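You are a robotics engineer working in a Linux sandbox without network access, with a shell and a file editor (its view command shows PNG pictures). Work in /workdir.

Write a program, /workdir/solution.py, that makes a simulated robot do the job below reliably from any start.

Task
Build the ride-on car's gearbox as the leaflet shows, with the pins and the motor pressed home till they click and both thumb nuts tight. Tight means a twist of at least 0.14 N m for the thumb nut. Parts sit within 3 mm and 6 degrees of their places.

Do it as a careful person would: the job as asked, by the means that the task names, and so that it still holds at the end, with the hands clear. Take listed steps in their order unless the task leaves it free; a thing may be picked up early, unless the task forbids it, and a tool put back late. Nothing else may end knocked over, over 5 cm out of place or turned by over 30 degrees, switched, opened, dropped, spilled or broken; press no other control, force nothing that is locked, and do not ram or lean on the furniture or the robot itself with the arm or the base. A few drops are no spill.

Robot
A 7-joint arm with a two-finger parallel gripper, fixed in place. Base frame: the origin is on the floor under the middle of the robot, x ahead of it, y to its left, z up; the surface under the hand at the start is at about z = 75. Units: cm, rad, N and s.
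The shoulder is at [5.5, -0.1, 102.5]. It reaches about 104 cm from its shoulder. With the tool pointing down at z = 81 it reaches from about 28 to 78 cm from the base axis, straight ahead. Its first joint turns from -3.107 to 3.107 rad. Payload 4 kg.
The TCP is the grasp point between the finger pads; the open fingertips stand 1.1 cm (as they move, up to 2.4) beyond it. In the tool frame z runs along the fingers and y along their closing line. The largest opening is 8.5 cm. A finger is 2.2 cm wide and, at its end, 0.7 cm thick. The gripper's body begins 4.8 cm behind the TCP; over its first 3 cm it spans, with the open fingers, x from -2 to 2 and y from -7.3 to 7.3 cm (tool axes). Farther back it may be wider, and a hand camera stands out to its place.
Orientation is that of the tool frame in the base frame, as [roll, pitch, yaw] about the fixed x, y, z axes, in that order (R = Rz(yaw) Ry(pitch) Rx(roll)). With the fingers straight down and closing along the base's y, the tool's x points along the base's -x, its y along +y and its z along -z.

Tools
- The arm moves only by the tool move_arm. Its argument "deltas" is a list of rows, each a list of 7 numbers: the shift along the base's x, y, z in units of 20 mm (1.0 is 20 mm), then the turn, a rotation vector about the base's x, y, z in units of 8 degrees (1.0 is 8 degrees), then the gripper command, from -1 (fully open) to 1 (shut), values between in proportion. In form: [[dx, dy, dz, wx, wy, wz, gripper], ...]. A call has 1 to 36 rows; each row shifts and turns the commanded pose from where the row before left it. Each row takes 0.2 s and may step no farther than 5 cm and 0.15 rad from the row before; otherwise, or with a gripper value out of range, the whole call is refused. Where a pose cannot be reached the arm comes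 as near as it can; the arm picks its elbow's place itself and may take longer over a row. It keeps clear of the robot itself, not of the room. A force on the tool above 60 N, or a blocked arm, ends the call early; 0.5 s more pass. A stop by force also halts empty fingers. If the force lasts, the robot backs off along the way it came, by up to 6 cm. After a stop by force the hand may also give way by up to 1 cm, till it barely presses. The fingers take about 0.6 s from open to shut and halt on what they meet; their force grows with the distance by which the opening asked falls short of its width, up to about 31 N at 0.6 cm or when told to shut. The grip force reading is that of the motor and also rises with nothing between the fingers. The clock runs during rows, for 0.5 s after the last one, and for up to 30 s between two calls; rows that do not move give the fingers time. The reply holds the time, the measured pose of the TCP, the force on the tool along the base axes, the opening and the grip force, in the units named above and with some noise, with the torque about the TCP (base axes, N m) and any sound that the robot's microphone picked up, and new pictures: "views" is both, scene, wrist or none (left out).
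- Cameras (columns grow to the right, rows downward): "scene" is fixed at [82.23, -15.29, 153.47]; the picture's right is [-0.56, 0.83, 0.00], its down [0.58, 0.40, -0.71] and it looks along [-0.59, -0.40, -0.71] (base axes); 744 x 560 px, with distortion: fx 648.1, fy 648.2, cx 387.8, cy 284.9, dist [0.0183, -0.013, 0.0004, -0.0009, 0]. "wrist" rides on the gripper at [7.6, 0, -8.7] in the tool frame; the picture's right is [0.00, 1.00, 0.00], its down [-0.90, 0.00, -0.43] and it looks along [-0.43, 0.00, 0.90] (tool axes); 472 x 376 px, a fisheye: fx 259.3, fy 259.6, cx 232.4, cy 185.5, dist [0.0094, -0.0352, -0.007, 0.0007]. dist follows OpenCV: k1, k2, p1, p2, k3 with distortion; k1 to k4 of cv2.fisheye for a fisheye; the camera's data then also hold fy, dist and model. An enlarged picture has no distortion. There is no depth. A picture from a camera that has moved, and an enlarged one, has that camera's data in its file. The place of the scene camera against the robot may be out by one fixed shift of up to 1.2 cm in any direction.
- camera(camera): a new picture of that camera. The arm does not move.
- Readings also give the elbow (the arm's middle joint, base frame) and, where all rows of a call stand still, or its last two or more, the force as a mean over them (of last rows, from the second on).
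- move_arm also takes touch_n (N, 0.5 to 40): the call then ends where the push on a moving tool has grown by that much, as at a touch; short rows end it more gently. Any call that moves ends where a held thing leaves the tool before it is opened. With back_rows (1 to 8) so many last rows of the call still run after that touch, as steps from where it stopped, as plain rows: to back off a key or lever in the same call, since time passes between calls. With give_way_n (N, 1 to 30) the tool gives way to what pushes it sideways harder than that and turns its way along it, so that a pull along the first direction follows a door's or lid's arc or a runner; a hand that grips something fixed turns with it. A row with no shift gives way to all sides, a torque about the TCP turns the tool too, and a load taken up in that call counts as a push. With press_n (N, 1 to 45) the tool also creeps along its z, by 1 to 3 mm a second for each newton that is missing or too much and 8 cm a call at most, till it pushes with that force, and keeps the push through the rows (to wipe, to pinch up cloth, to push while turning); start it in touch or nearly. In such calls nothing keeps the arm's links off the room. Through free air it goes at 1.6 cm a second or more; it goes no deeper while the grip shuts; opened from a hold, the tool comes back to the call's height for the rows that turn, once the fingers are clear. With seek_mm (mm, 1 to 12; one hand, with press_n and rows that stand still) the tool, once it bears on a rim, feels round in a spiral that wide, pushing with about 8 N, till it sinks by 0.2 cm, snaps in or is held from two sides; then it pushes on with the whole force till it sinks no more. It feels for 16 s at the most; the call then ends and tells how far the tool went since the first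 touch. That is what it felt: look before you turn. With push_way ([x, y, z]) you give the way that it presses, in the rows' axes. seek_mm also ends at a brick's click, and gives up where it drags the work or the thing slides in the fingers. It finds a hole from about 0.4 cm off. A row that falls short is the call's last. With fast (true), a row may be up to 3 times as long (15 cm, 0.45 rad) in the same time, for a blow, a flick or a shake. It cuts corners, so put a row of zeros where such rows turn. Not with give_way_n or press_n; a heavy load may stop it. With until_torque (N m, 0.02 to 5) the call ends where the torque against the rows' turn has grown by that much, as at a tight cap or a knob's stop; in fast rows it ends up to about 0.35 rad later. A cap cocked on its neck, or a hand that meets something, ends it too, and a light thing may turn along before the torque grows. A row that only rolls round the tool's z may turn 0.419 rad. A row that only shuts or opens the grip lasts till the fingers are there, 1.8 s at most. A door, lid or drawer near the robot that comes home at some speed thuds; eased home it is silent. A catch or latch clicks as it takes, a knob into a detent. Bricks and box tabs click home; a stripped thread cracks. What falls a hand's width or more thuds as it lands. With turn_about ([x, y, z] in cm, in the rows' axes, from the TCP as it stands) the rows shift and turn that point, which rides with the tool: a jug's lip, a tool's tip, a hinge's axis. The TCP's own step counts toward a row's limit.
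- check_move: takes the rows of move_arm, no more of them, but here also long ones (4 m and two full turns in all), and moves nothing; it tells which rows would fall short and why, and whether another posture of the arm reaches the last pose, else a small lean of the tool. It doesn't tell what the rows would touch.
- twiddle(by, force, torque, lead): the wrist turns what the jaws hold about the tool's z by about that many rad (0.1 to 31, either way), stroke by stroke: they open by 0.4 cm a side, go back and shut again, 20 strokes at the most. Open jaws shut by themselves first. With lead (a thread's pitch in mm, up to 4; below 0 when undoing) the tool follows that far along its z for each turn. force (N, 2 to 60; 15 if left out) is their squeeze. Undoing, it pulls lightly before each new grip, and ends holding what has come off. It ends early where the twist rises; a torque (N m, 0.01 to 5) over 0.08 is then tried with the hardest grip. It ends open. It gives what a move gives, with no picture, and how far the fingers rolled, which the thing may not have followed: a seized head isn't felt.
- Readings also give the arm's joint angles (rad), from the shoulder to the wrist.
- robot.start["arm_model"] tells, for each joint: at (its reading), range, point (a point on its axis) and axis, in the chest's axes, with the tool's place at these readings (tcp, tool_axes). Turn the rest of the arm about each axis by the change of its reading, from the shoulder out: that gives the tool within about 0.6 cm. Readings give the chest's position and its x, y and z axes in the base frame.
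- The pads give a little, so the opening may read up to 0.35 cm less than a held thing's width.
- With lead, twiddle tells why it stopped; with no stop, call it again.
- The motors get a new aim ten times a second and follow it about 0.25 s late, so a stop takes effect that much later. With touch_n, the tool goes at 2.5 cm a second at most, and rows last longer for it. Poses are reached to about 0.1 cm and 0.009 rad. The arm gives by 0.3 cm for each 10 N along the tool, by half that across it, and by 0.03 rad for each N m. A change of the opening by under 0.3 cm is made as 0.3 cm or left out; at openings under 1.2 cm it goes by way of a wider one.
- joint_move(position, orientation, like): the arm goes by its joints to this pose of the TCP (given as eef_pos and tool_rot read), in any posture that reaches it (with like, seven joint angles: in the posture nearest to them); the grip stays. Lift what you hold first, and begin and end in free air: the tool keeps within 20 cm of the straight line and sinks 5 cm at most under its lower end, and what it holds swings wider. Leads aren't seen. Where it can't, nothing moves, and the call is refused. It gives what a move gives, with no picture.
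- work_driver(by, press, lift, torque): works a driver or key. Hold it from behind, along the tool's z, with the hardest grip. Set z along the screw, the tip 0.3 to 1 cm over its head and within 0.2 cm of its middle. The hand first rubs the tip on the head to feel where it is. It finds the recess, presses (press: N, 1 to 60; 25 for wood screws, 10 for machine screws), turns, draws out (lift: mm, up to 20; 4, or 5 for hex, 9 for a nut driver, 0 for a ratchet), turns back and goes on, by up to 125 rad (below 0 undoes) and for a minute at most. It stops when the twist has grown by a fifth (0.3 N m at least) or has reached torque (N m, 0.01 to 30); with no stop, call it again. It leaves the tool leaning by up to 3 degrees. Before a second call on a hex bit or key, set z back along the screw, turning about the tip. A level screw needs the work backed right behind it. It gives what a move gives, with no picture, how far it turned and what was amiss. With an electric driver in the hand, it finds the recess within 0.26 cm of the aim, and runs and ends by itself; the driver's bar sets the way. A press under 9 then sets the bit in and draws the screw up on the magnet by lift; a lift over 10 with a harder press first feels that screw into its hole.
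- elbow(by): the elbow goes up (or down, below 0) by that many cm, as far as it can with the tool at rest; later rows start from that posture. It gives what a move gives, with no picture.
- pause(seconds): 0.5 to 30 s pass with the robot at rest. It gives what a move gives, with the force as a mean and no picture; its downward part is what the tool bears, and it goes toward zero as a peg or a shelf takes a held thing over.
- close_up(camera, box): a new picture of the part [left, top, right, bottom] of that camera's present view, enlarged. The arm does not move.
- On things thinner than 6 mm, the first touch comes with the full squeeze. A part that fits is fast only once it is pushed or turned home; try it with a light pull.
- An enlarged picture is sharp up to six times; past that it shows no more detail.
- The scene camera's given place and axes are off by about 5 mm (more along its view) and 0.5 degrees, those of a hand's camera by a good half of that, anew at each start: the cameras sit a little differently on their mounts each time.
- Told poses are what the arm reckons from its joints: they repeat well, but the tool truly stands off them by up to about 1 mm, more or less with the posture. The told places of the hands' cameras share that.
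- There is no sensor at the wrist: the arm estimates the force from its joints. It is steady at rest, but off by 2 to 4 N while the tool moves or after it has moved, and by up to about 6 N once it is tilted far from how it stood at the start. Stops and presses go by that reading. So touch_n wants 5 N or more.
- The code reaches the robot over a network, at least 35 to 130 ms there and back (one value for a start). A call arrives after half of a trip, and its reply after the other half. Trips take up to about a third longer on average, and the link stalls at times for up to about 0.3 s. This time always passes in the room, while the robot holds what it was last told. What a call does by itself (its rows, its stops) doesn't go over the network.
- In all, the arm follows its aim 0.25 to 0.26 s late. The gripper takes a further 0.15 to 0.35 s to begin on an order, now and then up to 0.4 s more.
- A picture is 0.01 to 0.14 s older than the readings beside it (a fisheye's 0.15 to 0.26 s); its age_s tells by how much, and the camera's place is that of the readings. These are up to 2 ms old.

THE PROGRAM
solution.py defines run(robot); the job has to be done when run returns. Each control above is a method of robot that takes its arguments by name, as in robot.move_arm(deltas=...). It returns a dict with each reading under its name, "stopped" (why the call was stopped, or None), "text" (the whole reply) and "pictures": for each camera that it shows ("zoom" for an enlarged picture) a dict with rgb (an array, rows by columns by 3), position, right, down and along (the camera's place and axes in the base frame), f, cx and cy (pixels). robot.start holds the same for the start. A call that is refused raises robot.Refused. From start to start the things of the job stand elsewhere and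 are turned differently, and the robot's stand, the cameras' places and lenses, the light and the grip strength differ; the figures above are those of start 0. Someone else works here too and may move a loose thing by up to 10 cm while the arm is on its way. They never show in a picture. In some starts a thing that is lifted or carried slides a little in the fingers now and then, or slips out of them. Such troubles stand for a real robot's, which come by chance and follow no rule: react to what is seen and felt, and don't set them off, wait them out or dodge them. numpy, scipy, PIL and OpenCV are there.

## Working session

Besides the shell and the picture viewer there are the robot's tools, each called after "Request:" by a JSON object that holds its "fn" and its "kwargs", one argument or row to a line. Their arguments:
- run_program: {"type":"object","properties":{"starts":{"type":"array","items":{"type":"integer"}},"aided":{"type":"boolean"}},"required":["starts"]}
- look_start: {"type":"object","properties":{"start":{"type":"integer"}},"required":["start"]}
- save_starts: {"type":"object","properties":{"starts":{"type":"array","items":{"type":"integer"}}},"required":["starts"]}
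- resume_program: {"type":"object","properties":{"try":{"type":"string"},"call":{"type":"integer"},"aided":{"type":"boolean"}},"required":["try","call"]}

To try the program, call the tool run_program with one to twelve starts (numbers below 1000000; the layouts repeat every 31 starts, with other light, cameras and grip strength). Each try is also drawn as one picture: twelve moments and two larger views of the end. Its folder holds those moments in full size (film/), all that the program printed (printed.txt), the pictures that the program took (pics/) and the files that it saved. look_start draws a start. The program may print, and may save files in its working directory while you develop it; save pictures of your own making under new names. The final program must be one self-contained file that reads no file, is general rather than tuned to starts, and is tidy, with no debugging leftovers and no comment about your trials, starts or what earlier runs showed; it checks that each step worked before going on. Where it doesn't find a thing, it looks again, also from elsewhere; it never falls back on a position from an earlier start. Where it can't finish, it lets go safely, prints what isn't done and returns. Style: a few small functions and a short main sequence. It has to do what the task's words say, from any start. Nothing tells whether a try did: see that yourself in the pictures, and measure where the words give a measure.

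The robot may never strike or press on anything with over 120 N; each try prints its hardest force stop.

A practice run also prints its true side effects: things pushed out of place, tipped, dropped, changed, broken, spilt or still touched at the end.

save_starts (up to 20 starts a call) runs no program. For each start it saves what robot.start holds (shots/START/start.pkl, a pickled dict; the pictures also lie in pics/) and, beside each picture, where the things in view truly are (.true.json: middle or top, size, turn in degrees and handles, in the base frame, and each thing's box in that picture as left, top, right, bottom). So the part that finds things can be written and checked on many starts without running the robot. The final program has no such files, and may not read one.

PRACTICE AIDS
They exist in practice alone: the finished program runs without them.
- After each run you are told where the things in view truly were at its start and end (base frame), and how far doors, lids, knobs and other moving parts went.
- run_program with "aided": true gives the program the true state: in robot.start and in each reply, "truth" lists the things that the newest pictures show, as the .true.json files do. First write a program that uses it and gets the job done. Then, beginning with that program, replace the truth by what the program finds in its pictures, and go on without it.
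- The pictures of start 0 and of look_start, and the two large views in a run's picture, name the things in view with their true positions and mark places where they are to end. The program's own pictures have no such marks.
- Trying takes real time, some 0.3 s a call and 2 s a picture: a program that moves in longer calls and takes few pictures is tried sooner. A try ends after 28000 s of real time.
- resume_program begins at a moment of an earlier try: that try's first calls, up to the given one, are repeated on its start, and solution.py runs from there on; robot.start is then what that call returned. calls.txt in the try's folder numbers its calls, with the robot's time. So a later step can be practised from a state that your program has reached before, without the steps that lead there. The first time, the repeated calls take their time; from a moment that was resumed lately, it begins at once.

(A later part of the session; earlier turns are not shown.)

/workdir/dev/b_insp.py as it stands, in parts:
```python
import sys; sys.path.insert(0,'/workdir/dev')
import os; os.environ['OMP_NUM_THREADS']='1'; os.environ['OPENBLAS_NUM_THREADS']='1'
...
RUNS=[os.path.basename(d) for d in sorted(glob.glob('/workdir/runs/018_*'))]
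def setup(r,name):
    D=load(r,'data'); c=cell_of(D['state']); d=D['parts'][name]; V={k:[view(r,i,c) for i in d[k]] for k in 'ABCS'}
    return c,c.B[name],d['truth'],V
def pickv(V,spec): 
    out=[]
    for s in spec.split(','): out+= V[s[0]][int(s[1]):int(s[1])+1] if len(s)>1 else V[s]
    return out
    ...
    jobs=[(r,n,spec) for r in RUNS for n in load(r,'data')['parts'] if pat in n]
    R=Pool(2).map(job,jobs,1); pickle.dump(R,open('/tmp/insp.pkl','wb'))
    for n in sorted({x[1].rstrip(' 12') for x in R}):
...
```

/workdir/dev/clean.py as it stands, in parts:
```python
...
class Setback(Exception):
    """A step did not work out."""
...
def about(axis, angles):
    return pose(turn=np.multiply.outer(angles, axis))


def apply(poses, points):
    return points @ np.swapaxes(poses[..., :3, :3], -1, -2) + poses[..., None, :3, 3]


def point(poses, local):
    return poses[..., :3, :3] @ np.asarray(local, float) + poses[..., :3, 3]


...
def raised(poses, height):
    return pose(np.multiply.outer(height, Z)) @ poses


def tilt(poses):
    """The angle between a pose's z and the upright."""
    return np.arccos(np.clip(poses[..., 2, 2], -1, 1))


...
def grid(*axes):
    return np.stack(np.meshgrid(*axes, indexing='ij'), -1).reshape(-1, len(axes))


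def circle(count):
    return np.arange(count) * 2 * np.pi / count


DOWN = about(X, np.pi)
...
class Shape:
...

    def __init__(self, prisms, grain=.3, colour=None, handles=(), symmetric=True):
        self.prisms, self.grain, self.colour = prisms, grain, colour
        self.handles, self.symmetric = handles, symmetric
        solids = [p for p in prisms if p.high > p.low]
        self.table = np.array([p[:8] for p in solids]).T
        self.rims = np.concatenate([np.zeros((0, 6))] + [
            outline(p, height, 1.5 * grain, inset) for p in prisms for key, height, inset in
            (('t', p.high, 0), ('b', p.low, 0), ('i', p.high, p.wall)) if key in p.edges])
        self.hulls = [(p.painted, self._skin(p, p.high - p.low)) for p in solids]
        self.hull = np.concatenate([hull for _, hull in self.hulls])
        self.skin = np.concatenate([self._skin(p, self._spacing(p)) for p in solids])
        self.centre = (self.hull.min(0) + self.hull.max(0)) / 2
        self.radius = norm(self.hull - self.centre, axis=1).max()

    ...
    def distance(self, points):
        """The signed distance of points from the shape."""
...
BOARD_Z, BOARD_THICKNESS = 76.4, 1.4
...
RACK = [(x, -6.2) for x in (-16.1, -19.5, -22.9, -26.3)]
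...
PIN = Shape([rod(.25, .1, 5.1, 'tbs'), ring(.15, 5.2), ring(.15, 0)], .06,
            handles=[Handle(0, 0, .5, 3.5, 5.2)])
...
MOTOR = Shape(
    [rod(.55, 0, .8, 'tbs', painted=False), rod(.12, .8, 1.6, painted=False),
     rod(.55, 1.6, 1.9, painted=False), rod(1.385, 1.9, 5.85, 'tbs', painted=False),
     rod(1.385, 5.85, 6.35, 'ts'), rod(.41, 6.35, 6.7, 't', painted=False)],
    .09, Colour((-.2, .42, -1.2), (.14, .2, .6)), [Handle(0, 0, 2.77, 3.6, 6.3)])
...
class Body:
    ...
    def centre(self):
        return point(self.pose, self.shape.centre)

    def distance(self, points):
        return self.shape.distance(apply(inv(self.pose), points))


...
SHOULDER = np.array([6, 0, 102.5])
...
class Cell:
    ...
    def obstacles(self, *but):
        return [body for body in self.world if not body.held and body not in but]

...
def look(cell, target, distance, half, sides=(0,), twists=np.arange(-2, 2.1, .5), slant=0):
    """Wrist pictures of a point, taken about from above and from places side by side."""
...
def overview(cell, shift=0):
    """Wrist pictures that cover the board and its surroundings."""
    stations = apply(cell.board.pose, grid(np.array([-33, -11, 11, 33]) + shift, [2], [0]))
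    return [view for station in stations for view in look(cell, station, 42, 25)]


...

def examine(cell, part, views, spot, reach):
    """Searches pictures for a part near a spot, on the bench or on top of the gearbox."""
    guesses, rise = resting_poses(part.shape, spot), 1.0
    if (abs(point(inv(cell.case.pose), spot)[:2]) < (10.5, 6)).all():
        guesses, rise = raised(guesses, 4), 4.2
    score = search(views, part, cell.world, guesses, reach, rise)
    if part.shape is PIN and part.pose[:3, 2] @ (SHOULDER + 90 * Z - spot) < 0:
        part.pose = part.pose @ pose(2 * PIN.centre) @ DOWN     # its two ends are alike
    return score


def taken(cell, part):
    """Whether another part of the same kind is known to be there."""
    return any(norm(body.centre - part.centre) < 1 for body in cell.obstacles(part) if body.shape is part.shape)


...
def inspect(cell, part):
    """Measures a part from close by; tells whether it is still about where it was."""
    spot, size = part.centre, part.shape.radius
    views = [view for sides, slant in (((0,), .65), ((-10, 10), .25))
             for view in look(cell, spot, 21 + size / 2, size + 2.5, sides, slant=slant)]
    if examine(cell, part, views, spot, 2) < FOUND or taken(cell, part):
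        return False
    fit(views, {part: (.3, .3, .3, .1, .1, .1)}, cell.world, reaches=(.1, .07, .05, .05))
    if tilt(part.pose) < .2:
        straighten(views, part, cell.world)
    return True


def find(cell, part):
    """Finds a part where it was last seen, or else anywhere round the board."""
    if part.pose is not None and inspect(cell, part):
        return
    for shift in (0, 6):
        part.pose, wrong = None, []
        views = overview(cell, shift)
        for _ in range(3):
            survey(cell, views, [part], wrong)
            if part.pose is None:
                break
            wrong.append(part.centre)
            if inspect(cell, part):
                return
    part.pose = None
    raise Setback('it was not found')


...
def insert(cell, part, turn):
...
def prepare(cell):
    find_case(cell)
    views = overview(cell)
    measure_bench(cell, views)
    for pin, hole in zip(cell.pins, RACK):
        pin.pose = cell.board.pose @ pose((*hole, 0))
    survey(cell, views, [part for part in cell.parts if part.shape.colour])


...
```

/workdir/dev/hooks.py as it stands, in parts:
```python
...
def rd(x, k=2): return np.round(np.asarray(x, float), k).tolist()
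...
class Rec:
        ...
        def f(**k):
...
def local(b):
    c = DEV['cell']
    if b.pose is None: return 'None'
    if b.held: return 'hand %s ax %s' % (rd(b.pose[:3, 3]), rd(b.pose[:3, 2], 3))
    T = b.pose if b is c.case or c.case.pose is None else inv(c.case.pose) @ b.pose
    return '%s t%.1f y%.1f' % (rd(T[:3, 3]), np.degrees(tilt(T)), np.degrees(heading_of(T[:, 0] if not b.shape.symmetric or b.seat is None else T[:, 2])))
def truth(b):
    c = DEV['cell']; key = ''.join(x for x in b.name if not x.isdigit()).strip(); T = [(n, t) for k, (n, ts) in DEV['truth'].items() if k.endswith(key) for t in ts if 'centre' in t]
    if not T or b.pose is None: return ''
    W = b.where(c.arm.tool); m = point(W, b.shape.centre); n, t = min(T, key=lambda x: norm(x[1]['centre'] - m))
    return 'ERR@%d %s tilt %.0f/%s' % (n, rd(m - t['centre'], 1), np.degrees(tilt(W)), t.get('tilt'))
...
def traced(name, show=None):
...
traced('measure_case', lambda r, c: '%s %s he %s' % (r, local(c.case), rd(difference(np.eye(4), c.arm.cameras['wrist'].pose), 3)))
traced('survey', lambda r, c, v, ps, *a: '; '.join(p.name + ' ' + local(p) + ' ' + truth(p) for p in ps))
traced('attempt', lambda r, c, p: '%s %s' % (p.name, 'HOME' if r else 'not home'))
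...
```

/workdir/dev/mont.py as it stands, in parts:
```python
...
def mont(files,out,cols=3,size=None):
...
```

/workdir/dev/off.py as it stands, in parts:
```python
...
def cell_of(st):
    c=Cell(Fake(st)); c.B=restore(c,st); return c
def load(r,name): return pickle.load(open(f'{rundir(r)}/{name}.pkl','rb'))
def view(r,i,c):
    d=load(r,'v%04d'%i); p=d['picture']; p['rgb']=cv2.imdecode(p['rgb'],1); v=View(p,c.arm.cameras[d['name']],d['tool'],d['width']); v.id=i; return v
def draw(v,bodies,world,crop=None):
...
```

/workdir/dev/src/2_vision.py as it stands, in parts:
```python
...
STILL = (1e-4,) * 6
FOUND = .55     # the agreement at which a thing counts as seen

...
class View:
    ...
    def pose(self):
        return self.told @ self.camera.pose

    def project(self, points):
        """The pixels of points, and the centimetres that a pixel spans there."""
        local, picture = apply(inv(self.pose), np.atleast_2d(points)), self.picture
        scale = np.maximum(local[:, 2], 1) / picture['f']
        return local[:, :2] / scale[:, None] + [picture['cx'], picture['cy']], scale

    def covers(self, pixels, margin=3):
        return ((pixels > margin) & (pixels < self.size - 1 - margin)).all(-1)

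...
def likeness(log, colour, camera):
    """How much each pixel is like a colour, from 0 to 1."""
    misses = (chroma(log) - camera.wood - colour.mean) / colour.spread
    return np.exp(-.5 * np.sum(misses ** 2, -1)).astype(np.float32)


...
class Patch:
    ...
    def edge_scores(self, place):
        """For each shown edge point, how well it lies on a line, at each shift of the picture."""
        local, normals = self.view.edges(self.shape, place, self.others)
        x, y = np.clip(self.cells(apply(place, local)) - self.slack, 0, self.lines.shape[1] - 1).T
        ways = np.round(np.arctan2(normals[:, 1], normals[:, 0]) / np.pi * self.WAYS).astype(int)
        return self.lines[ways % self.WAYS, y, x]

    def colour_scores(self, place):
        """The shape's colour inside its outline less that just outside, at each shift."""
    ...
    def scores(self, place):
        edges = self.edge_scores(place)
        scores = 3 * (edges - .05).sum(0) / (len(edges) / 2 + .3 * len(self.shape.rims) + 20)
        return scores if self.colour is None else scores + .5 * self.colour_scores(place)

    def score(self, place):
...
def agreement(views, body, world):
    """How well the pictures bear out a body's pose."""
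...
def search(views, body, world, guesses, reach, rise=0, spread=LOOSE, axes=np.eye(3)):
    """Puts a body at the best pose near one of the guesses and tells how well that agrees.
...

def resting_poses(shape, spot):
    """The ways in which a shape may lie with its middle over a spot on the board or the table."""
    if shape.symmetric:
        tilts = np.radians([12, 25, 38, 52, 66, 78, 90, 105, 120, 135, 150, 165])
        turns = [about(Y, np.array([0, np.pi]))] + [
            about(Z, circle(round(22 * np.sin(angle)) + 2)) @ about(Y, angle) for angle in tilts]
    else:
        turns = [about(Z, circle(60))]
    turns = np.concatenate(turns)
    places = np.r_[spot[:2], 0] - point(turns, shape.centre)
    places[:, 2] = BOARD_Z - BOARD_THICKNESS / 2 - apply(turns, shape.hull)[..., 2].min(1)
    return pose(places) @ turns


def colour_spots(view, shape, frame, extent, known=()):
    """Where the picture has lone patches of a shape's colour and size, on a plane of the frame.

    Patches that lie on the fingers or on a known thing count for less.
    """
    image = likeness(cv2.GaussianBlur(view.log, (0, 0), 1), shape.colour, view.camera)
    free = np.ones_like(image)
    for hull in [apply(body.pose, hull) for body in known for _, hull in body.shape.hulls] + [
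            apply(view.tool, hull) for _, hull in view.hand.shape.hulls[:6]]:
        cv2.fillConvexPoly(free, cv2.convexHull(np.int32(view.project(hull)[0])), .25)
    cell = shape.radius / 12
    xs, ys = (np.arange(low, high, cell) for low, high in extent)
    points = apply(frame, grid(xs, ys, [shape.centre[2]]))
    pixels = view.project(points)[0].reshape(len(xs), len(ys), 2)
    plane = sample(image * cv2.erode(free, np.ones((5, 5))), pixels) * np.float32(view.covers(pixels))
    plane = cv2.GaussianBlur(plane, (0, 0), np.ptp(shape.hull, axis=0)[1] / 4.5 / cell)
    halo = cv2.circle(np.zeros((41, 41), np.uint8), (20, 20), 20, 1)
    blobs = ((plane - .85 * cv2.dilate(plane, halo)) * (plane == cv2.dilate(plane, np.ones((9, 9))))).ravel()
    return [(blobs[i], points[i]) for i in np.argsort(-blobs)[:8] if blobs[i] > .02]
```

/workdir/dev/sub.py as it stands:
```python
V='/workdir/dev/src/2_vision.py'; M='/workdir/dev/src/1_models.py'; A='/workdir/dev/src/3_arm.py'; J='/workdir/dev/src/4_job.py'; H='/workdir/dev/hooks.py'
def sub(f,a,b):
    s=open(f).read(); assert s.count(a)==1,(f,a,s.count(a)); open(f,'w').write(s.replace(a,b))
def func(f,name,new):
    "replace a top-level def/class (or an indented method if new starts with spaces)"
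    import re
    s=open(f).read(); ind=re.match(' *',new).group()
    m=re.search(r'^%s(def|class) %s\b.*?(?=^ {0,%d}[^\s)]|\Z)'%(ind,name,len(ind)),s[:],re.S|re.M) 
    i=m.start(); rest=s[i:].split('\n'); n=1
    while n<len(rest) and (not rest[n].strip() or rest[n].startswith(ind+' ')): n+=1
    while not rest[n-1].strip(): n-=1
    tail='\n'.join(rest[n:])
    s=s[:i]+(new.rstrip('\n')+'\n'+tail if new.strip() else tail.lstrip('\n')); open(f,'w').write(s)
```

```bash
cd /workdir/dev; cat > /tmp/e.py <<'E'
import sys; sys.path.insert(0,'/workdir/dev')
from sub import *
func(V,'resting_poses','''def resting_poses(shape, spot, tilts=ANY_TILT):
    """The ways in which a shape may lie with its middle over a spot on the board or the table."""
    if shape.symmetric:
        turns = np.concatenate([about(Z, circle(round(23 * np.sin(angle)) + 1)) @ about(Y, angle)
                                for angle in np.radians(tilts)])
    else:
        turns = about(Z, circle(60))
    places = np.r_[spot[:2], 0] - point(turns, shape.centre)
    places[:, 2] = BOARD_Z - BOARD_THICKNESS / 2 - apply(turns, shape.hull)[..., 2].min(1)
    return pose(places) @ turns
''')
sub(V,"FOUND = .55 ","ANY_TILT = (0, 12, 25, 38, 52, 66, 78, 90, 105, 120, 135, 150, 165, 180)\nFOUND = .55 ")
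sub(V,"        return self.lines[ways % self.WAYS, y, x]\n","""        total = np.zeros(self.lines.shape[3:], np.float32)
        for cell in zip(ways % self.WAYS, y, x):
            total += self.lines[cell]
        return 3 * (total - .05 * len(x)) / (len(x) / 2 + .3 * len(self.shape.rims) + 20)
""")
sub(V,'"""For each shown edge point, how well it lies on a line, at each shift of the picture."""','"""How well the shown edge points lie on lines, at each shift of the picture."""')
sub(V,"""        edges = self.edge_scores(place)
        scores = 3 * (edges - .05).sum(0) / (len(edges) / 2 + .3 * len(self.shape.rims) + 20)
        return scores if self.colour is None else scores + .5 * self.colour_scores(place)
""","""        return self.edge_scores(place) + (0 if self.colour is None else .5 * self.colour_scores(place))
""")
sub(J,"def examine(cell, part, views, spot, reach):","def examine(cell, part, views, spot, reach, tilts=ANY_TILT):")
sub(J,"resting_poses(part.shape, spot), 1.0","resting_poses(part.shape, spot, tilts), 1.0")
func(J,'survey','''def leads(cell, views, part):
    """Where to search for a part, as promise, spot, reach and tilts: by colour, or all over for steel."""
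    board, size = cell.board.pose, part.shape.radius
    if part.shape in (PIN, MOTOR):
        tiles = apply(board, grid(np.arange(-35, 36, 14), [-11, 2, 15], [0]))
        return [(0, tile, 7, tilts) for tilts in ((0,), (90, 68)) for tile in tiles]
    known = cell.obstacles(part, cell.board)
    blobs = [blob for view in views for blob in colour_spots(view, part.shape, board, ((-50, 50), (-26, 28)), known)]
    found = []
    for strength, spot in sorted(blobs, key=lambda blob: -blob[0]):
        if all(norm(spot - lead[1]) > max(2, size) for lead in found):
            found.append((2 * strength, spot, 2 + size / 3, ANY_TILT))
    return found[:6]


def survey(cell, views, part):
    """The rough poses in which pictures from afar may show a part, the likeliest first."""
    found, part.pose = [(FOUND, None)], None
    for promise, spot, reach, tilts in leads(cell, views, part):
        near = sorted(views, key=lambda view: norm(view.project(spot)[0] - view.size / 2))[:2]
        score = examine(cell, part, near, spot, reach, tilts)
        astray = max(0, cell.board.distance(part.centre[None] - 20 * Z * 0)[0] - 4)
        if not taken(cell, part):
            found.append((score + promise - .08 * astray, part.pose))
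        if max(score for score, _ in found) > 1.2 + promise:
            break
    return [place for _, place in sorted(found, key=lambda result: -result[0])]
''')
sub(J,"        astray = max(0, cell.board.distance(part.centre[None] - 20 * Z * 0)[0] - 4)\n","        astray = max(0, *abs(point(inv(cell.board.pose), part.centre)[:2]) - (37, 18))\n")
func(J,'find','''def find(cell, part):
    """Finds a part where it was last seen, or else anywhere round the board."""
    if part.pose is not None and inspect(cell, part):
        return
    for shift in (0, 6):
        part.pose = None
        for part.pose in survey(cell, overview(cell, shift), part)[:4]:
            if part.pose is not None and inspect(cell, part):
                return
    part.pose = None
    raise Setback('it was not found')
''')
sub(J,"    survey(cell, views, [part for part in cell.parts if part.shape.colour])\n","""    for part in cell.parts[len(cell.pins):]:
        part.pose = survey(cell, views, part)[0]
""")
sub(H,"traced('survey', lambda r, c, v, ps, *a: '; '.join(p.name + ' ' + local(p) + ' ' + truth(p) for p in ps))","traced('survey', lambda r, c, v, p: p.name + ' ' + str([None if x is None else rd(point(inv(c.case.pose), x[:3, 3]), 0) for x in r[:4]]))")
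E
python3 /tmp/e.py; cat > b_surv.py <<'E'
from b_insp import *
def job(r):
    D=load(r,'data'); c=cell_of(D['state']); views=[view(r,i,c) for i in D['overview']]; out=[]
    for pin, hole in zip(c.pins, RACK): pin.pose = c.board.pose @ pose((*hole, 0))
    for p in c.parts[4:]:
        t=time.time(); n=[]
        def cnt(*a,**k): n.append(examine(*a,**k)); return n[-1]
        clean.examine=cnt
        p.pose=survey(c,views,p)[0]
        T=[np.array(d['truth']['centre']) for k,d in D['parts'].items() if k.rstrip(' 12')==p.name.rstrip(' 12')]
        e=99 if p.pose is None else min(norm(p.centre-x) for x in T); out.append(('%.1f'%e if e<1.5 else 'BAD(%s %.0f)'%(p.name,e))+'/%d/%.0fs'%(len(n),time.time()-t))
    print(r[9:],*out,rd(sorted(n)[::-1][:4]),flush=True)
if __name__=='__main__': Pool(2).map(job,RUNS,1)
E
time python3 b_surv.py
```

```text
0 0.1/1/2s 0.2/1/2s 0.5/2/4s 0.8/1/2s 0.0/1/2s 0.4/2/4s 0.6/2/4s 0.2/36/22s [1.13, 0.6, 0.49, 0.48]
11 0.2/1/2s 0.3/1/3s 0.2/2/4s 0.6/1/2s 0.0/1/2s 0.3/2/4s 0.6/2/4s 0.1/36/22s [0.86, 0.56, 0.45, 0.42]
13 1.2/1/2s 0.2/1/3s 0.2/1/2s 0.3/1/2s 0.2/1/2s 0.4/1/2s 0.6/2/4s BAD(motor 3)/36/22s [0.65, 0.34, 0.34, 0.33]
15 1.1/1/2s 0.1/1/2s 0.2/1/2s 0.1/1/2s 0.4/1/2s 0.2/3/7s 0.5/2/5s 0.1/36/22s [1.18, 0.47, 0.43, 0.41]
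2 0.5/1/2s 0.1/1/2s 0.6/2/4s 0.1/1/2s 0.1/1/2s 0.2/2/4s 0.3/2/4s 0.1/9/1s [1.36, 0.23, 0.04, 0.03]
19 1.1/1/2s 0.2/1/2s 0.3/2/4s 0.3/1/2s 0.2/1/2s 0.5/1/2s 0.4/3/6s BAD(motor 44)/36/21s [0.69, 0.54, 0.5, 0.48]
3 1.3/2/4s 0.6/1/2s 0.1/1/2s 0.1/1/2s 0.2/1/2s 0.1/1/2s 0.3/1/2s BAD(motor 42)/36/21s [0.75, 0.72, 0.59, 0.51]
5 1.4/1/2s 0.1/1/2s 0.2/1/2s 0.1/1/2s 0.3/1/2s 0.3/1/2s 0.5/1/2s BAD(motor 24)/36/21s [0.68, 0.43, 0.41, 0.4]
6 1.2/1/2s 0.2/1/2s 0.2/1/2s 0.3/1/2s 0.4/1/2s 0.3/1/2s 0.6/2/4s BAD(motor 19)/36/22s [0.74, 0.54, 0.5, 0.48]
7 1.3/1/2s 0.1/1/2s 0.2/2/4s 0.1/1/2s 0.1/1/2s 0.2/1/2s 0.2/1/2s 0.1/36/22s [1.08, 0.81, 0.52, 0.51]
8 0.1/1/2s 0.1/1/2s 0.5/1/2s 0.3/1/2s 0.1/1/2s 0.1/1/2s 0.2/1/2s 0.1/13/2s [1.22, 0.62, 0.59, 0.29]
9 0.1/1/2s 0.6/1/2s 0.1/1/3s 0.6/1/3s 0.2/1/2s 0.3/2/5s 0.3/2/5s 0.1/36/23s [1.06, 0.79, 0.53, 0.46]
real	4m4.674s
user	7m26.222s
sys	0m1.818s
```

```bash
cd /workdir/dev; cat > /tmp/e.py <<'E'
import sys; sys.path.insert(0,'/workdir/dev')
from sub import *
sub(J,"""        near = sorted(views, key=lambda view: norm(view.project(spot)[0] - view.size / 2))[:2]
        score = examine(cell, part, near, spot, reach, tilts)
""","""        for reach in reaches:
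            near = sorted(views, key=lambda view: norm(view.project(spot)[0] - view.size / 2))
            near = near[:1 + near[1].covers(near[1].project(spot)[0][0], 30)]
            score, spot = examine(cell, part, near, spot, reach, tilts), part.centre
""")
sub(J,"for promise, spot, reach, tilts in leads","for promise, spot, reaches, tilts in leads")
sub(J,"(0, tile, 7, tilts)","(0, tile, (7, 2), tilts)")
sub(J,"spot, 2 + size / 3, ANY_TILT","spot, (2 + size / 3,), ANY_TILT")
sub(J,"spot, reach and tilts","spot, reaches and tilts")
E
python3 /tmp/e.py; cat > b_mot.py <<'E'
from b_insp import *
def job(r):
    D=load(r,'data'); c=cell_of(D['state']); views=[view(r,i,c) for i in D['overview']]; out=[]
    for pin, hole in zip(c.pins, RACK): pin.pose = c.board.pose @ pose((*hole, 0))
    for x in pickle.load(open('/tmp/insp.pkl','rb')):
        if x[0]==r[9:] and x[1] not in('motor','pin 1'): c.B[x[1]].pose=x[8]
    p=c.B['motor']; t=time.time(); n=[]; T=np.array(D['parts']['motor']['truth']['centre'])
    def cnt(*a,**k): s=examine(*a,**k); n.append((s,norm(p.centre-T),rd(point(inv(c.case.pose),p.centre),0),round(np.degrees(tilt(p.pose))))); return s
    clean.examine=cnt
    p.pose=survey(c,views,p)[0]
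    print(r[9:],'%.1f'%(99 if p.pose is None else norm(p.centre-T)),len(n),'%.0fs'%(time.time()-t),*['%s%.2f%s%d'%('*'*(e<1.5),s,str(w).replace('.0','').replace(' ',''),tl) for s,e,w,tl in sorted(n[1::2])[::-1][:4]],flush=True)
if __name__=='__main__': Pool(2).map(job,RUNS,1)
E
sed -i "s/'\*'\*(e<1.5)/'*'*int(e<1.5)/" b_mot.py; time python3 b_mot.py
```

```text
0 0.2 12 2s *1.48[-19,11,3]2 0.96[-28,-1,2]3 0.95[-28,-1,2]4 0.67[-14,-12,4]8
13 0.1 14 2s *1.22[1,-9,3]1 0.78[-31,12,2]4 0.52[-30,12,3]1 0.36[-21,-6,3]5
15 0.1 30 4s *1.58[25,13,3]0 0.80[-17,13,2]8 0.71[8,10,2]3 0.53[8,10,2]2
11 59.9 72 41s 1.06[-26,1,2]1 0.90[35,20,2]6 *0.86[33,-10,3]1 0.79[8,10,2]3
2 0.1 18 3s *1.54[-9,13,3]0 0.71[-24,19,2]2 0.52[-23,-3,2]2 0.46[-21,8,1]2
19 26.9 72 42s 0.86[35,19,4]2 0.77[10,-18,2]2 0.72[-34,5,2]1 0.69[8,10,1]1
3 0.1 72 40s *1.19[-1,-14,3]0 0.81[-22,14,2]3 0.81[31,13,0]71 0.77[8,10,1]3
5 35.8 72 40s 0.98[-28,4,2]8 0.97[-28,4,2]9 0.89[30,15,1]69 0.80[8,10,1]2
7 0.1 14 2s *1.30[-4,-9,3]0 0.69[-22,14,2]4 0.30[-21,-6,2]2 0.26[-34,7,2]2
8 0.1 26 3s *1.23[18,-12,3]0 0.83[-32,-1,2]3 0.74[8,10,1]1 0.69[8,10,2]2
9 0.1 28 4s *1.23[18,-1,3]0 0.85[-24,5,2]6 0.82[8,10,1]1 0.58[8,10,2]4
6 18.4 72 38s 0.86[30,15,1]69 0.83[35,19,4]2 0.82[27,15,0]69 0.82[8,10,1]1
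real	2m1.519s
user	3m37.251s
sys	0m0.517s
```

```bash
cd /workdir/dev; cat > /tmp/t2.py <<'E'
import sys; sys.path.insert(0,'/workdir/dev')
from b_insp import *
ims=[]
for r in ('018_start5','018_start19','018_start6','018_start11'):
    D=load(r,'data'); c=cell_of(D['state']); views=[view(r,i,c) for i in D['overview']]
    for x in pickle.load(open('/tmp/insp.pkl','rb')):
        if x[0]==r[9:] and x[1] not in('pin 1',): c.B[x[1]].pose=x[8]
    p=c.B['motor']; near = sorted(views, key=lambda view: norm(view.project(p.centre)[0] - view.size / 2))[:2]
    print(r,np.degrees(tilt(p.pose)),rd(point(inv(c.case.pose),p.centre)),[round(float(agreement([v],p,c.world)),2) for v in near], c.leaflet.distance(apply(p.pose,p.shape.skin)).min())
    ims+=[draw(v,[p],c.world,5.5) for v in near]
mont(ims,'/tmp/v.png',4,380)
E
python3 /tmp/t2.py
```

```text
018_start5 47.80396714253992 [5.6, 16.77, 1.18] [0.67, 0.53] 0.17906104410773338
018_start19 37.92855662220908 [7.91, 17.37, 1.42] [0.69, 0.68] -0.12317766237824657
018_start6 0.01193491690815395 [28.72, -3.55, 3.29] [1.25, 1.46] 20.17042175674922
018_start11 0.0036287846791523614 [32.47, -10.3, 3.34] [1.18, 0.56] 26.82892320849803
```

View /tmp/v.png

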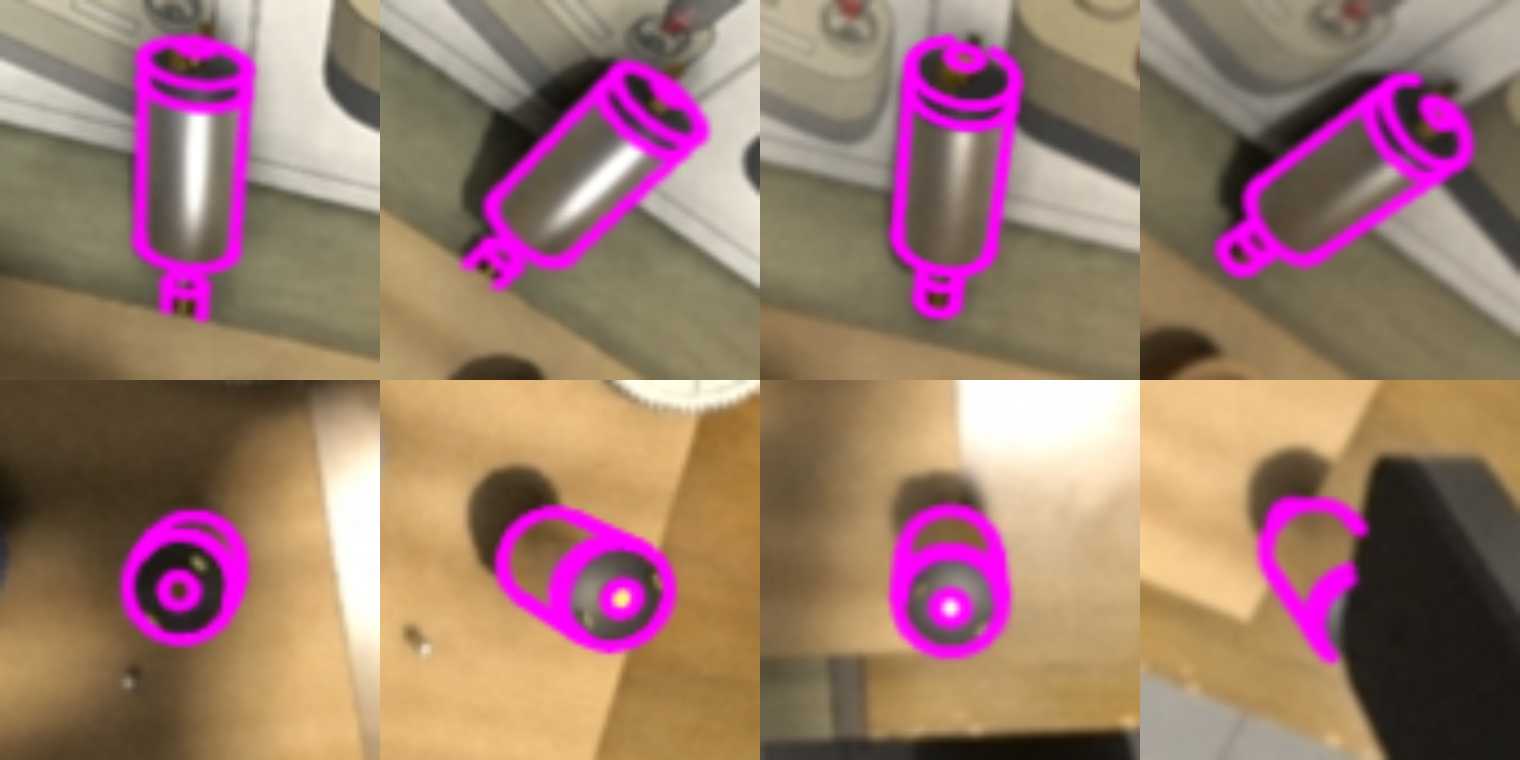

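```bash
cd /workdir/dev; cat > /tmp/e.py <<'E'
import sys; sys.path.insert(0,'/workdir/dev')
from sub import *
sub(V,"    cell = shape.radius / 12\n","    paint = np.ptp(np.concatenate([hull for painted, hull in shape.hulls if painted]), axis=0)\n    cell = paint.max() / 22\n")
sub(V,"np.ptp(shape.hull, axis=0)[1] / 4.5 / cell","paint[1] / 4.5 / cell")
func(J,'leads','''def leads(cell, views, part):
    """Where to search for a part, as promise, spot, reaches and tilts: by colour, then all over for steel."""
    shape, board, known = part.shape, cell.board.pose, cell.obstacles(part, cell.board)
    blobs = [blob for view in views if shape.colour
             for blob in colour_spots(view, shape, board, ((-50, 50), (-26, 28)), known)]
    found, reaches = [], (4.5, 2) if shape is MOTOR else (2 + shape.radius / 3,)
    for strength, spot in sorted(blobs, key=lambda blob: -blob[0]):
        if all(norm(spot - lead[1]) > max(2, shape.radius) for lead in found):
            found.append((2 * strength, spot, reaches, ANY_TILT))
    tiles = apply(board, grid(np.arange(-36, 37, 12), [-12, 0, 12, 22], [0])) if shape in (PIN, MOTOR) else []
    return found[:6] + [(0, tile, (6.5, 2), (0, 70, 90)) for tile in tiles]


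def oddness(cell, part):
    """How much it speaks against a pose that it lies in another thing or far from the board."""
    skin = apply(part.pose, part.shape.skin)
    sunk = -min(body.distance(skin).min() for body in cell.obstacles(part, cell.leaflet))
    astray = abs(point(inv(cell.board.pose), part.centre)[:2]) - (37, 18)
    return .6 * max(0, sunk - .5) + .08 * max(0, *astray) + 9 * taken(cell, part)
''')
func(J,'survey','''def survey(cell, views, part):
    """The rough poses in which pictures from afar may show a part, the likeliest first."""
    found, part.pose = [(FOUND / 2, None)], None
    for promise, spot, reaches, tilts in leads(cell, views, part):
        if max(score for score, _ in found) > 1.1 + promise:
            break
        for reach in reaches:
            near = sorted(views, key=lambda view: norm(view.project(spot)[0] - view.size / 2))
            near = near[:1 + near[1].covers(near[1].project(spot)[0][0], 30)]
            score, spot = examine(cell, part, near, spot, reach, tilts), part.centre
        found.append((score + promise - oddness(cell, part), part.pose))
    return [place for _, place in sorted(found, key=lambda result: -result[0])]
''')
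E
python3 /tmp/e.py; sed -i 's/sorted(n\[1::2\])\[::-1\]\[:4\]/n[1::2][:5]/' b_mot.py; time python3 b_mot.py
```

```text
0 0.2 2 6s *1.47[-19,11,3]2
13 0.1 8 16s 0.56[-4,-18,2]66 0.38[33,-18,2]26 0.80[-46,-17,4]161 *1.22[1,-9,3]0
15 0.1 4 10s 0.52[22,-15,2]39 *1.56[25,13,3]0
19 36.0 12 22s 0.74[-51,-16,2]90 0.70[12,-18,2]29 0.83[-1,-17,2]66 0.97[-11,24,2]86 0.66[28,-15,1]24
2 0.1 2 6s *1.53[-9,13,3]0
11 9.2 68 65s 0.71[35,-19,1]90 0.78[-49,-17,3]23 0.49[-29,-15,2]133 0.71[16,-19,3]25 0.52[-12,-13,0]65
3 0.2 4 8s 1.11[-10,25,2]120 *1.19[-1,-14,3]0
6 0.2 4 10s 0.47[-0,-15,1]149 *1.41[29,-4,3]1
5 31.9 12 24s 0.64[-0,-15,1]37 0.91[-11,24,1]83 0.52[34,-17,2]106 0.68[14,-14,3]148 0.59[29,-15,1]49
7 0.1 8 14s 0.78[-10,27,1]88 1.27[-52,-21,2]110 0.58[-12,-18,2]26 *1.32[-4,-9,3]0
8 0.1 2 5s *1.22[18,-12,3]0
9 0.1 2 5s *1.23[18,-1,3]1
real	1m36.960s
user	3m9.335s
sys	0m0.273s
```

```bash
cd /workdir/dev; sed -i 's/plane - .85 \* cv2.dilate/plane - cv2.dilate/' src/2_vision.py; cat > /tmp/t4.py <<'E'
import sys; sys.path.insert(0,'/workdir/dev')
from b_insp import *
ims=[]
for r in RUNS:
    D=load(r,'data'); c=cell_of(D['state']); views=[view(r,i,c) for i in D['overview']]
    for x in pickle.load(open('/tmp/insp.pkl','rb')):
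        if x[0]==r[9:] and x[1] not in('motor','pin 1'): c.B[x[1]].pose=x[8]
    p=c.B['motor']; T=np.array(D['parts']['motor']['truth']['centre'])
    print(r[9:],*['%s%.2f(%d,%d)'%('*'*int(norm((x-T)[:2])<4.5),s,*point(inv(c.case.pose),x)[:2]) for s,x,_,_ in leads(c,views,p)[:6]])
    if r[9:] in ('5','19','11'):
        v=sorted(views, key=lambda view: norm(view.project(T)[0] - view.size / 2))[0]
        ims+=[v.picture['rgb'],np.uint8(255*likeness(cv2.GaussianBlur(v.log,(0,0),1),MOTOR.colour,v.camera))[...,None].repeat(3,2)]
mont(ims[0::2]+ims[1::2],'/tmp/v.png',3,472)
E
python3 /tmp/t4.py
```

```text
0 *0.57(-20,12) 0.49(-8,23) 0.26(7,-16) 0.23(21,-16) 0.19(-2,-18) 0.15(-2,-2)
11 0.27(-31,-16) 0.22(30,-17) 0.16(29,14) 0.16(-47,-18) 0.15(-16,-16) *0.15(32,-10)
13 0.41(-2,-16) 0.32(34,-16) *0.29(-1,-9) 0.22(-8,22) 0.19(29,13) 0.15(-48,-19)
15 *0.35(24,14) 0.35(26,-16) 0.26(-31,-16) 0.20(29,14) 0.16(-47,-18) 0.12(-2,-3)
19 0.33(-50,-17) 0.24(-8,22) 0.18(29,14) 0.13(-2,-2) 0.13(11,-17) 0.12(4,3)
2 *0.46(-10,14) 0.30(35,-16) 0.22(5,-19) 0.19(29,14) 0.18(-8,23) 0.15(-17,-24)
3 0.48(-8,23) *0.35(-1,-14) 0.27(36,-16) 0.19(29,13) 0.18(-2,-19) 0.15(-48,-19)
5 0.46(-8,23) 0.44(-2,-17) 0.29(34,-16) 0.21(29,14) 0.16(11,-18) 0.13(33,-21)
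6 0.47(-2,-16) *0.38(27,-3) 0.24(-10,24) 0.21(-3,-22) 0.17(29,14) 0.15(1,3)
7 0.55(-8,22) *0.47(-3,-9) 0.38(-50,-17) 0.37(-15,-17) 0.30(8,-16) 0.16(-32,-16)
8 0.52(-8,22) *0.51(18,-12) 0.26(13,-16) 0.25(0,-17) 0.13(6,-16) 0.13(-47,-18)
9 *0.59(18,0) 0.55(-8,22) 0.38(34,-16) 0.37(-2,-16) 0.29(-47,-19) 0.19(29,14)
```

View /tmp/v.png

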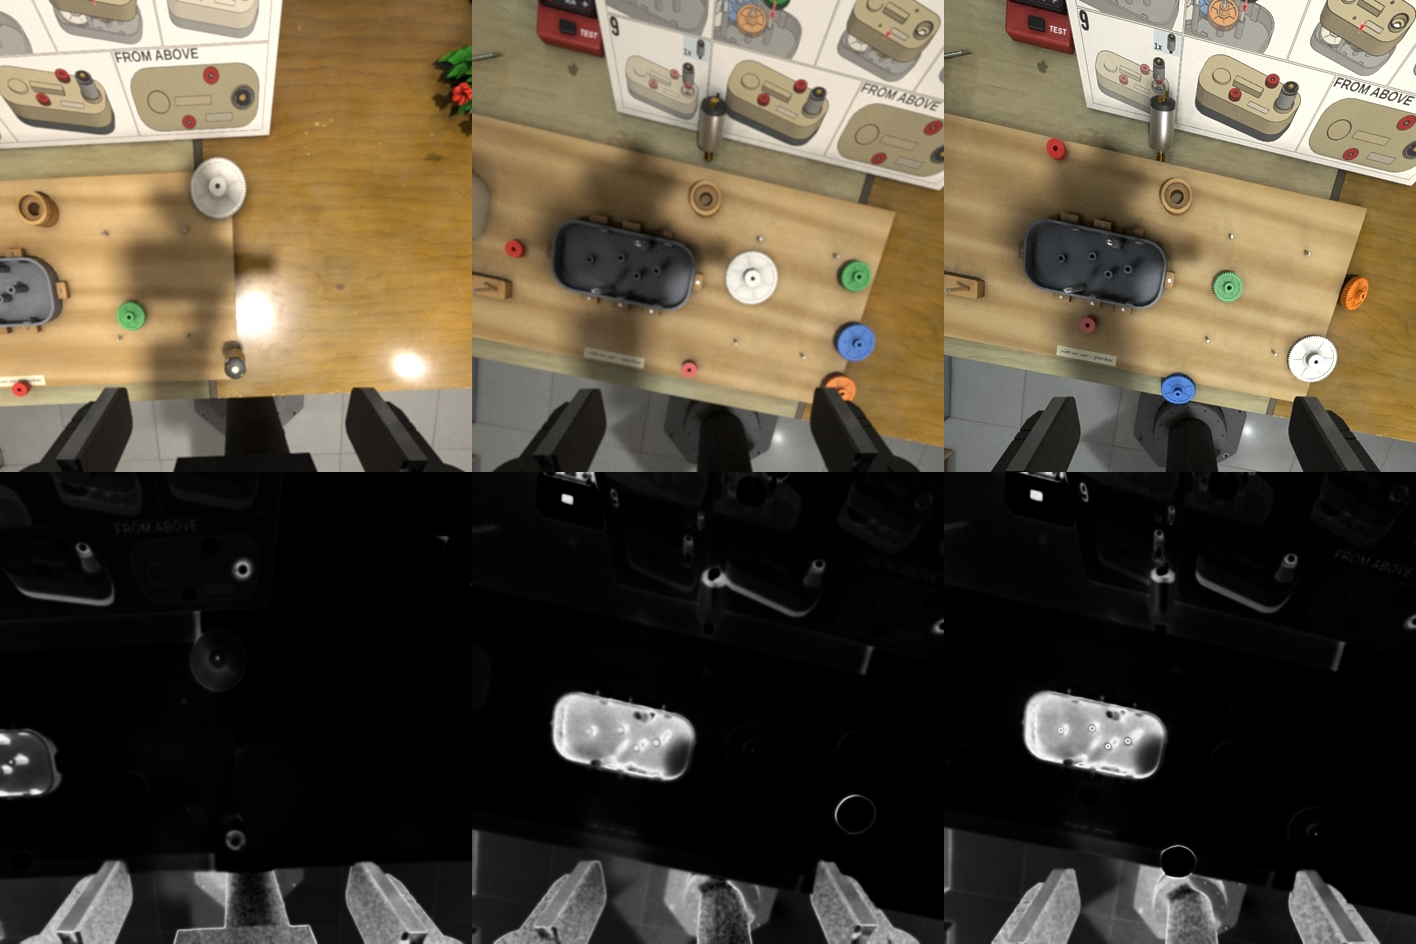

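```bash
cd /workdir/dev; cat > /tmp/e.py <<'E'
import sys; sys.path.insert(0,'/workdir/dev')
from sub import *
func(J,'leads','''def leads(cell, views, part):
    """The spots that have a part's colour, each after its strength, the strongest first."""
    known, found = cell.obstacles(part, cell.board), []
    blobs = [blob for view in views
             for blob in colour_spots(view, part.shape, cell.board.pose, ((-50, 50), (-26, 28)), known)]
    for strength, spot in sorted(blobs, key=lambda blob: -blob[0]):
        if astray(cell, spot) < 5 and all(norm(spot - other) > max(2, part.shape.radius) for _, other in found):
            found.append((strength, spot))
    return found[:6]
''')
func(J,'oddness','')
func(J,'taken','''def astray(cell, spot):
    """How far a spot is from the board and the strip of table round it."""
    return max(0, *abs(point(inv(cell.board.pose), spot)[:2] - (0, 1.5)) - (37, 17))


def doubt(cell, part):
    """How much it speaks against a pose that it is taken, lies in another thing or is far off."""
    skin, others = apply(part.pose, part.shape.skin), cell.obstacles(part)
    sunk = -min(body.distance(skin).min() for body in others)
    taken = any(body.shape is part.shape and norm(body.centre - part.centre) < 1 for body in others)
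    return 9 * taken + .6 * max(0, sunk - .5) + .1 * astray(cell, part.centre)
''')
func(J,'examine','''def examine(cell, part, views, spot, reaches, tilts=ANY_TILT):
    """Searches pictures for a part near a spot, on the bench or on top of the gearbox."""
    for reach in reaches:
        guesses, rise = resting_poses(part.shape, spot, tilts), 1.0
        if (abs(point(inv(cell.case.pose), spot)[:2]) < np.add((8.5, 4), reach)).all():
            guesses, rise = raised(guesses, 4), 4.8
        score, spot = search(views, part, cell.world, guesses, reach, rise), part.centre
    if part.shape is PIN and part.pose[:3, 2] @ (SHOULDER + 90 * Z - spot) < 0:
        part.pose = part.pose @ pose(2 * PIN.centre) @ DOWN     # its two ends are alike
    return score
''')
func(J,'survey','''def survey(cell, views, part):
    """The rough poses in which pictures from afar may show a part, the likeliest first."""
    found, part.pose = [(FOUND, None)], None
    for strength, spot in leads(cell, views, part):
        if max(score for score, _ in found) > 1.1 + 2 * strength:
            break
        near = sorted(views, key=lambda view: norm(view.project(spot)[0] - view.size / 2))
        near = near[:1 + near[1].covers(near[1].project(spot)[0][0], 30)]
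        score = examine(cell, part, near, spot, [4.5, 2] if part.shape is MOTOR else [2 + part.shape.radius / 3])
        found.append((score + 2 * strength - doubt(cell, part), part.pose))
    return [place for _, place in sorted(found, key=lambda result: -result[0])]
''')
sub(J,"    if examine(cell, part, views, spot, 2) < FOUND or taken(cell, part):","    if examine(cell, part, views, spot, [2]) - doubt(cell, part) < part.shape.clear:")
func(J,'find','''def whereabouts(cell, part):
    """Rough poses for a part: where it was last seen, then by its colour, then from a close search."""
    last = cell.case.centre if part.pose is None else part.centre
    yield part.pose
    if part.shape.colour:
        yield from survey(cell, overview(cell), part)[:3]
    tiles = apply(cell.board.pose, grid(np.arange(-36, 37, 12), [-11, 1, 13], [0]))
    for tile in sorted(tiles, key=lambda tile: norm(tile - last)):
        part.pose = None
        views = look(cell, tile, 30, 11, sides=(-8, 8), slant=.1)
        if examine(cell, part, views, tile, [6.5, 2], (0, 40, 66, 90)) - doubt(cell, part) > FOUND:
            yield part.pose


def find(cell, part):
    for part.pose in whereabouts(cell, part):
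        if part.pose is not None and inspect(cell, part):
            return
    part.pose = None
    raise Setback('it was not found')
''')
sub(J,"""        part.pose = survey(cell, views, part)[0]
""","""        part.pose = survey(cell, views, part)[0]
    for part in cell.parts:
        if part.pose is None or part.shape is MOTOR:
            find(cell, part)
""")
sub(M,"        self.handles, self.symmetric = handles, symmetric\n","        self.handles, self.symmetric, self.clear = handles, symmetric, clear\n")
sub(M,"handles=(), symmetric=True):","handles=(), symmetric=True, clear=.7):")
E
python3 /tmp/e.py; cat > /tmp/t5.py <<'E'
import sys; sys.path.insert(0,'/workdir/dev')
from b_insp import *
def job(a):
    r,name,other=a; c,q,t,V=setup(r,other); views=pickv(V,'A0,A3,C'); p=c.B[name]
    if a[0][-1] in '5973':
      for x in pickle.load(open('/tmp/insp.pkl','rb')):
        if x[0]==r[9:] and x[1]!=name: c.B[x[1]].pose=x[8]
    s=examine(c,p,views,np.array(t['centre'])+[1.5,1.5,0],[2]); return name,other,r[9:],s,doubt(c,p)
jobs=[(r,n,o) for r in RUNS[:8] for n,o in (('motor','cover'),('motor','output gear'),('motor','pin 1'),('motor','thumb nut 1'),('pin 2','cover'),('pin 2','motor'),('pin 2','blue gear'),('pin 2','thumb nut 2'),('thumb nut 1','orange gear'),('orange gear','thumb nut 1'),('output gear','cover'),('cover','output gear'))]
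R=Pool(2).map(job,jobs,1)
for k in sorted({x[:2] for x in R}): print(k,*['%s:%.2f-%.1f'%x[2:] for x in R if x[:2]==k])
E
time python3 /tmp/t5.py
```

```text
('cover', 'output gear') 0:0.17-0.2 11:0.07-0.0 13:0.14-0.0 15:0.08-0.0 19:0.15-0.0 2:0.04-0.0 3:0.06-0.0 5:0.05-0.0
('motor', 'cover') 0:0.33-0.1 11:0.22-0.1 13:0.19-0.8 15:0.38-0.8 19:0.23-0.7 2:0.27-0.1 3:0.30-0.7 5:0.27-0.7
('motor', 'output gear') 0:0.29-0.0 11:0.21-0.1 13:0.29-0.1 15:0.22-0.1 19:0.37-0.1 2:0.26-0.1 3:0.28-0.0 5:0.17-0.1
('motor', 'pin 1') 0:0.25-0.1 11:0.22-0.0 13:0.25-0.1 15:0.20-0.1 19:0.25-0.1 2:0.28-0.1 3:0.32-0.1 5:0.34-0.1
('motor', 'thumb nut 1') 0:0.28-0.1 11:0.21-0.1 13:0.28-0.0 15:0.31-0.1 19:0.41-0.1 2:0.46-0.0 3:0.31-0.1 5:0.29-0.1
('orange gear', 'thumb nut 1') 0:0.33-0.0 11:0.29-0.0 13:0.63-0.0 15:0.29-0.1 19:0.38-0.0 2:0.48-0.0 3:0.35-0.1 5:0.25-0.0
('output gear', 'cover') 0:0.43-0.0 11:0.35-0.0 13:0.28-0.8 15:0.32-0.8 19:0.26-0.8 2:0.48-0.1 3:0.23-0.8 5:0.36-0.7
('pin 2', 'blue gear') 0:0.41-0.0 11:0.29-0.1 13:0.27-0.1 15:0.78-0.2 19:0.32-0.0 2:0.57-0.0 3:0.24-0.1 5:0.96-0.0
('pin 2', 'cover') 0:0.88-0.0 11:0.87-0.0 13:0.33-0.1 15:0.26-0.7 19:0.15-0.7 2:1.03-0.0 3:0.11-0.7 5:0.29-0.7
('pin 2', 'motor') 0:0.58-0.1 11:0.41-0.0 13:0.52-0.0 15:0.51-0.1 19:1.12-0.0 2:0.56-0.0 3:0.71-0.1 5:1.00-0.0
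('pin 2', 'thumb nut 2') 0:0.90-0.1 11:0.85-0.0 13:0.38-0.1 15:0.61-0.0 19:0.37-0.0 2:0.64-0.0 3:0.40-0.1 5:0.70-0.0
('thumb nut 1', 'orange gear') 0:0.21-0.1 11:0.21-0.1 13:0.30-0.0 15:0.14-0.0 19:0.07-0.1 2:0.24-0.1 3:0.15-0.1 5:0.08-0.0
real	2m50.073s
user	5m35.736s
sys	0m0.861s
```

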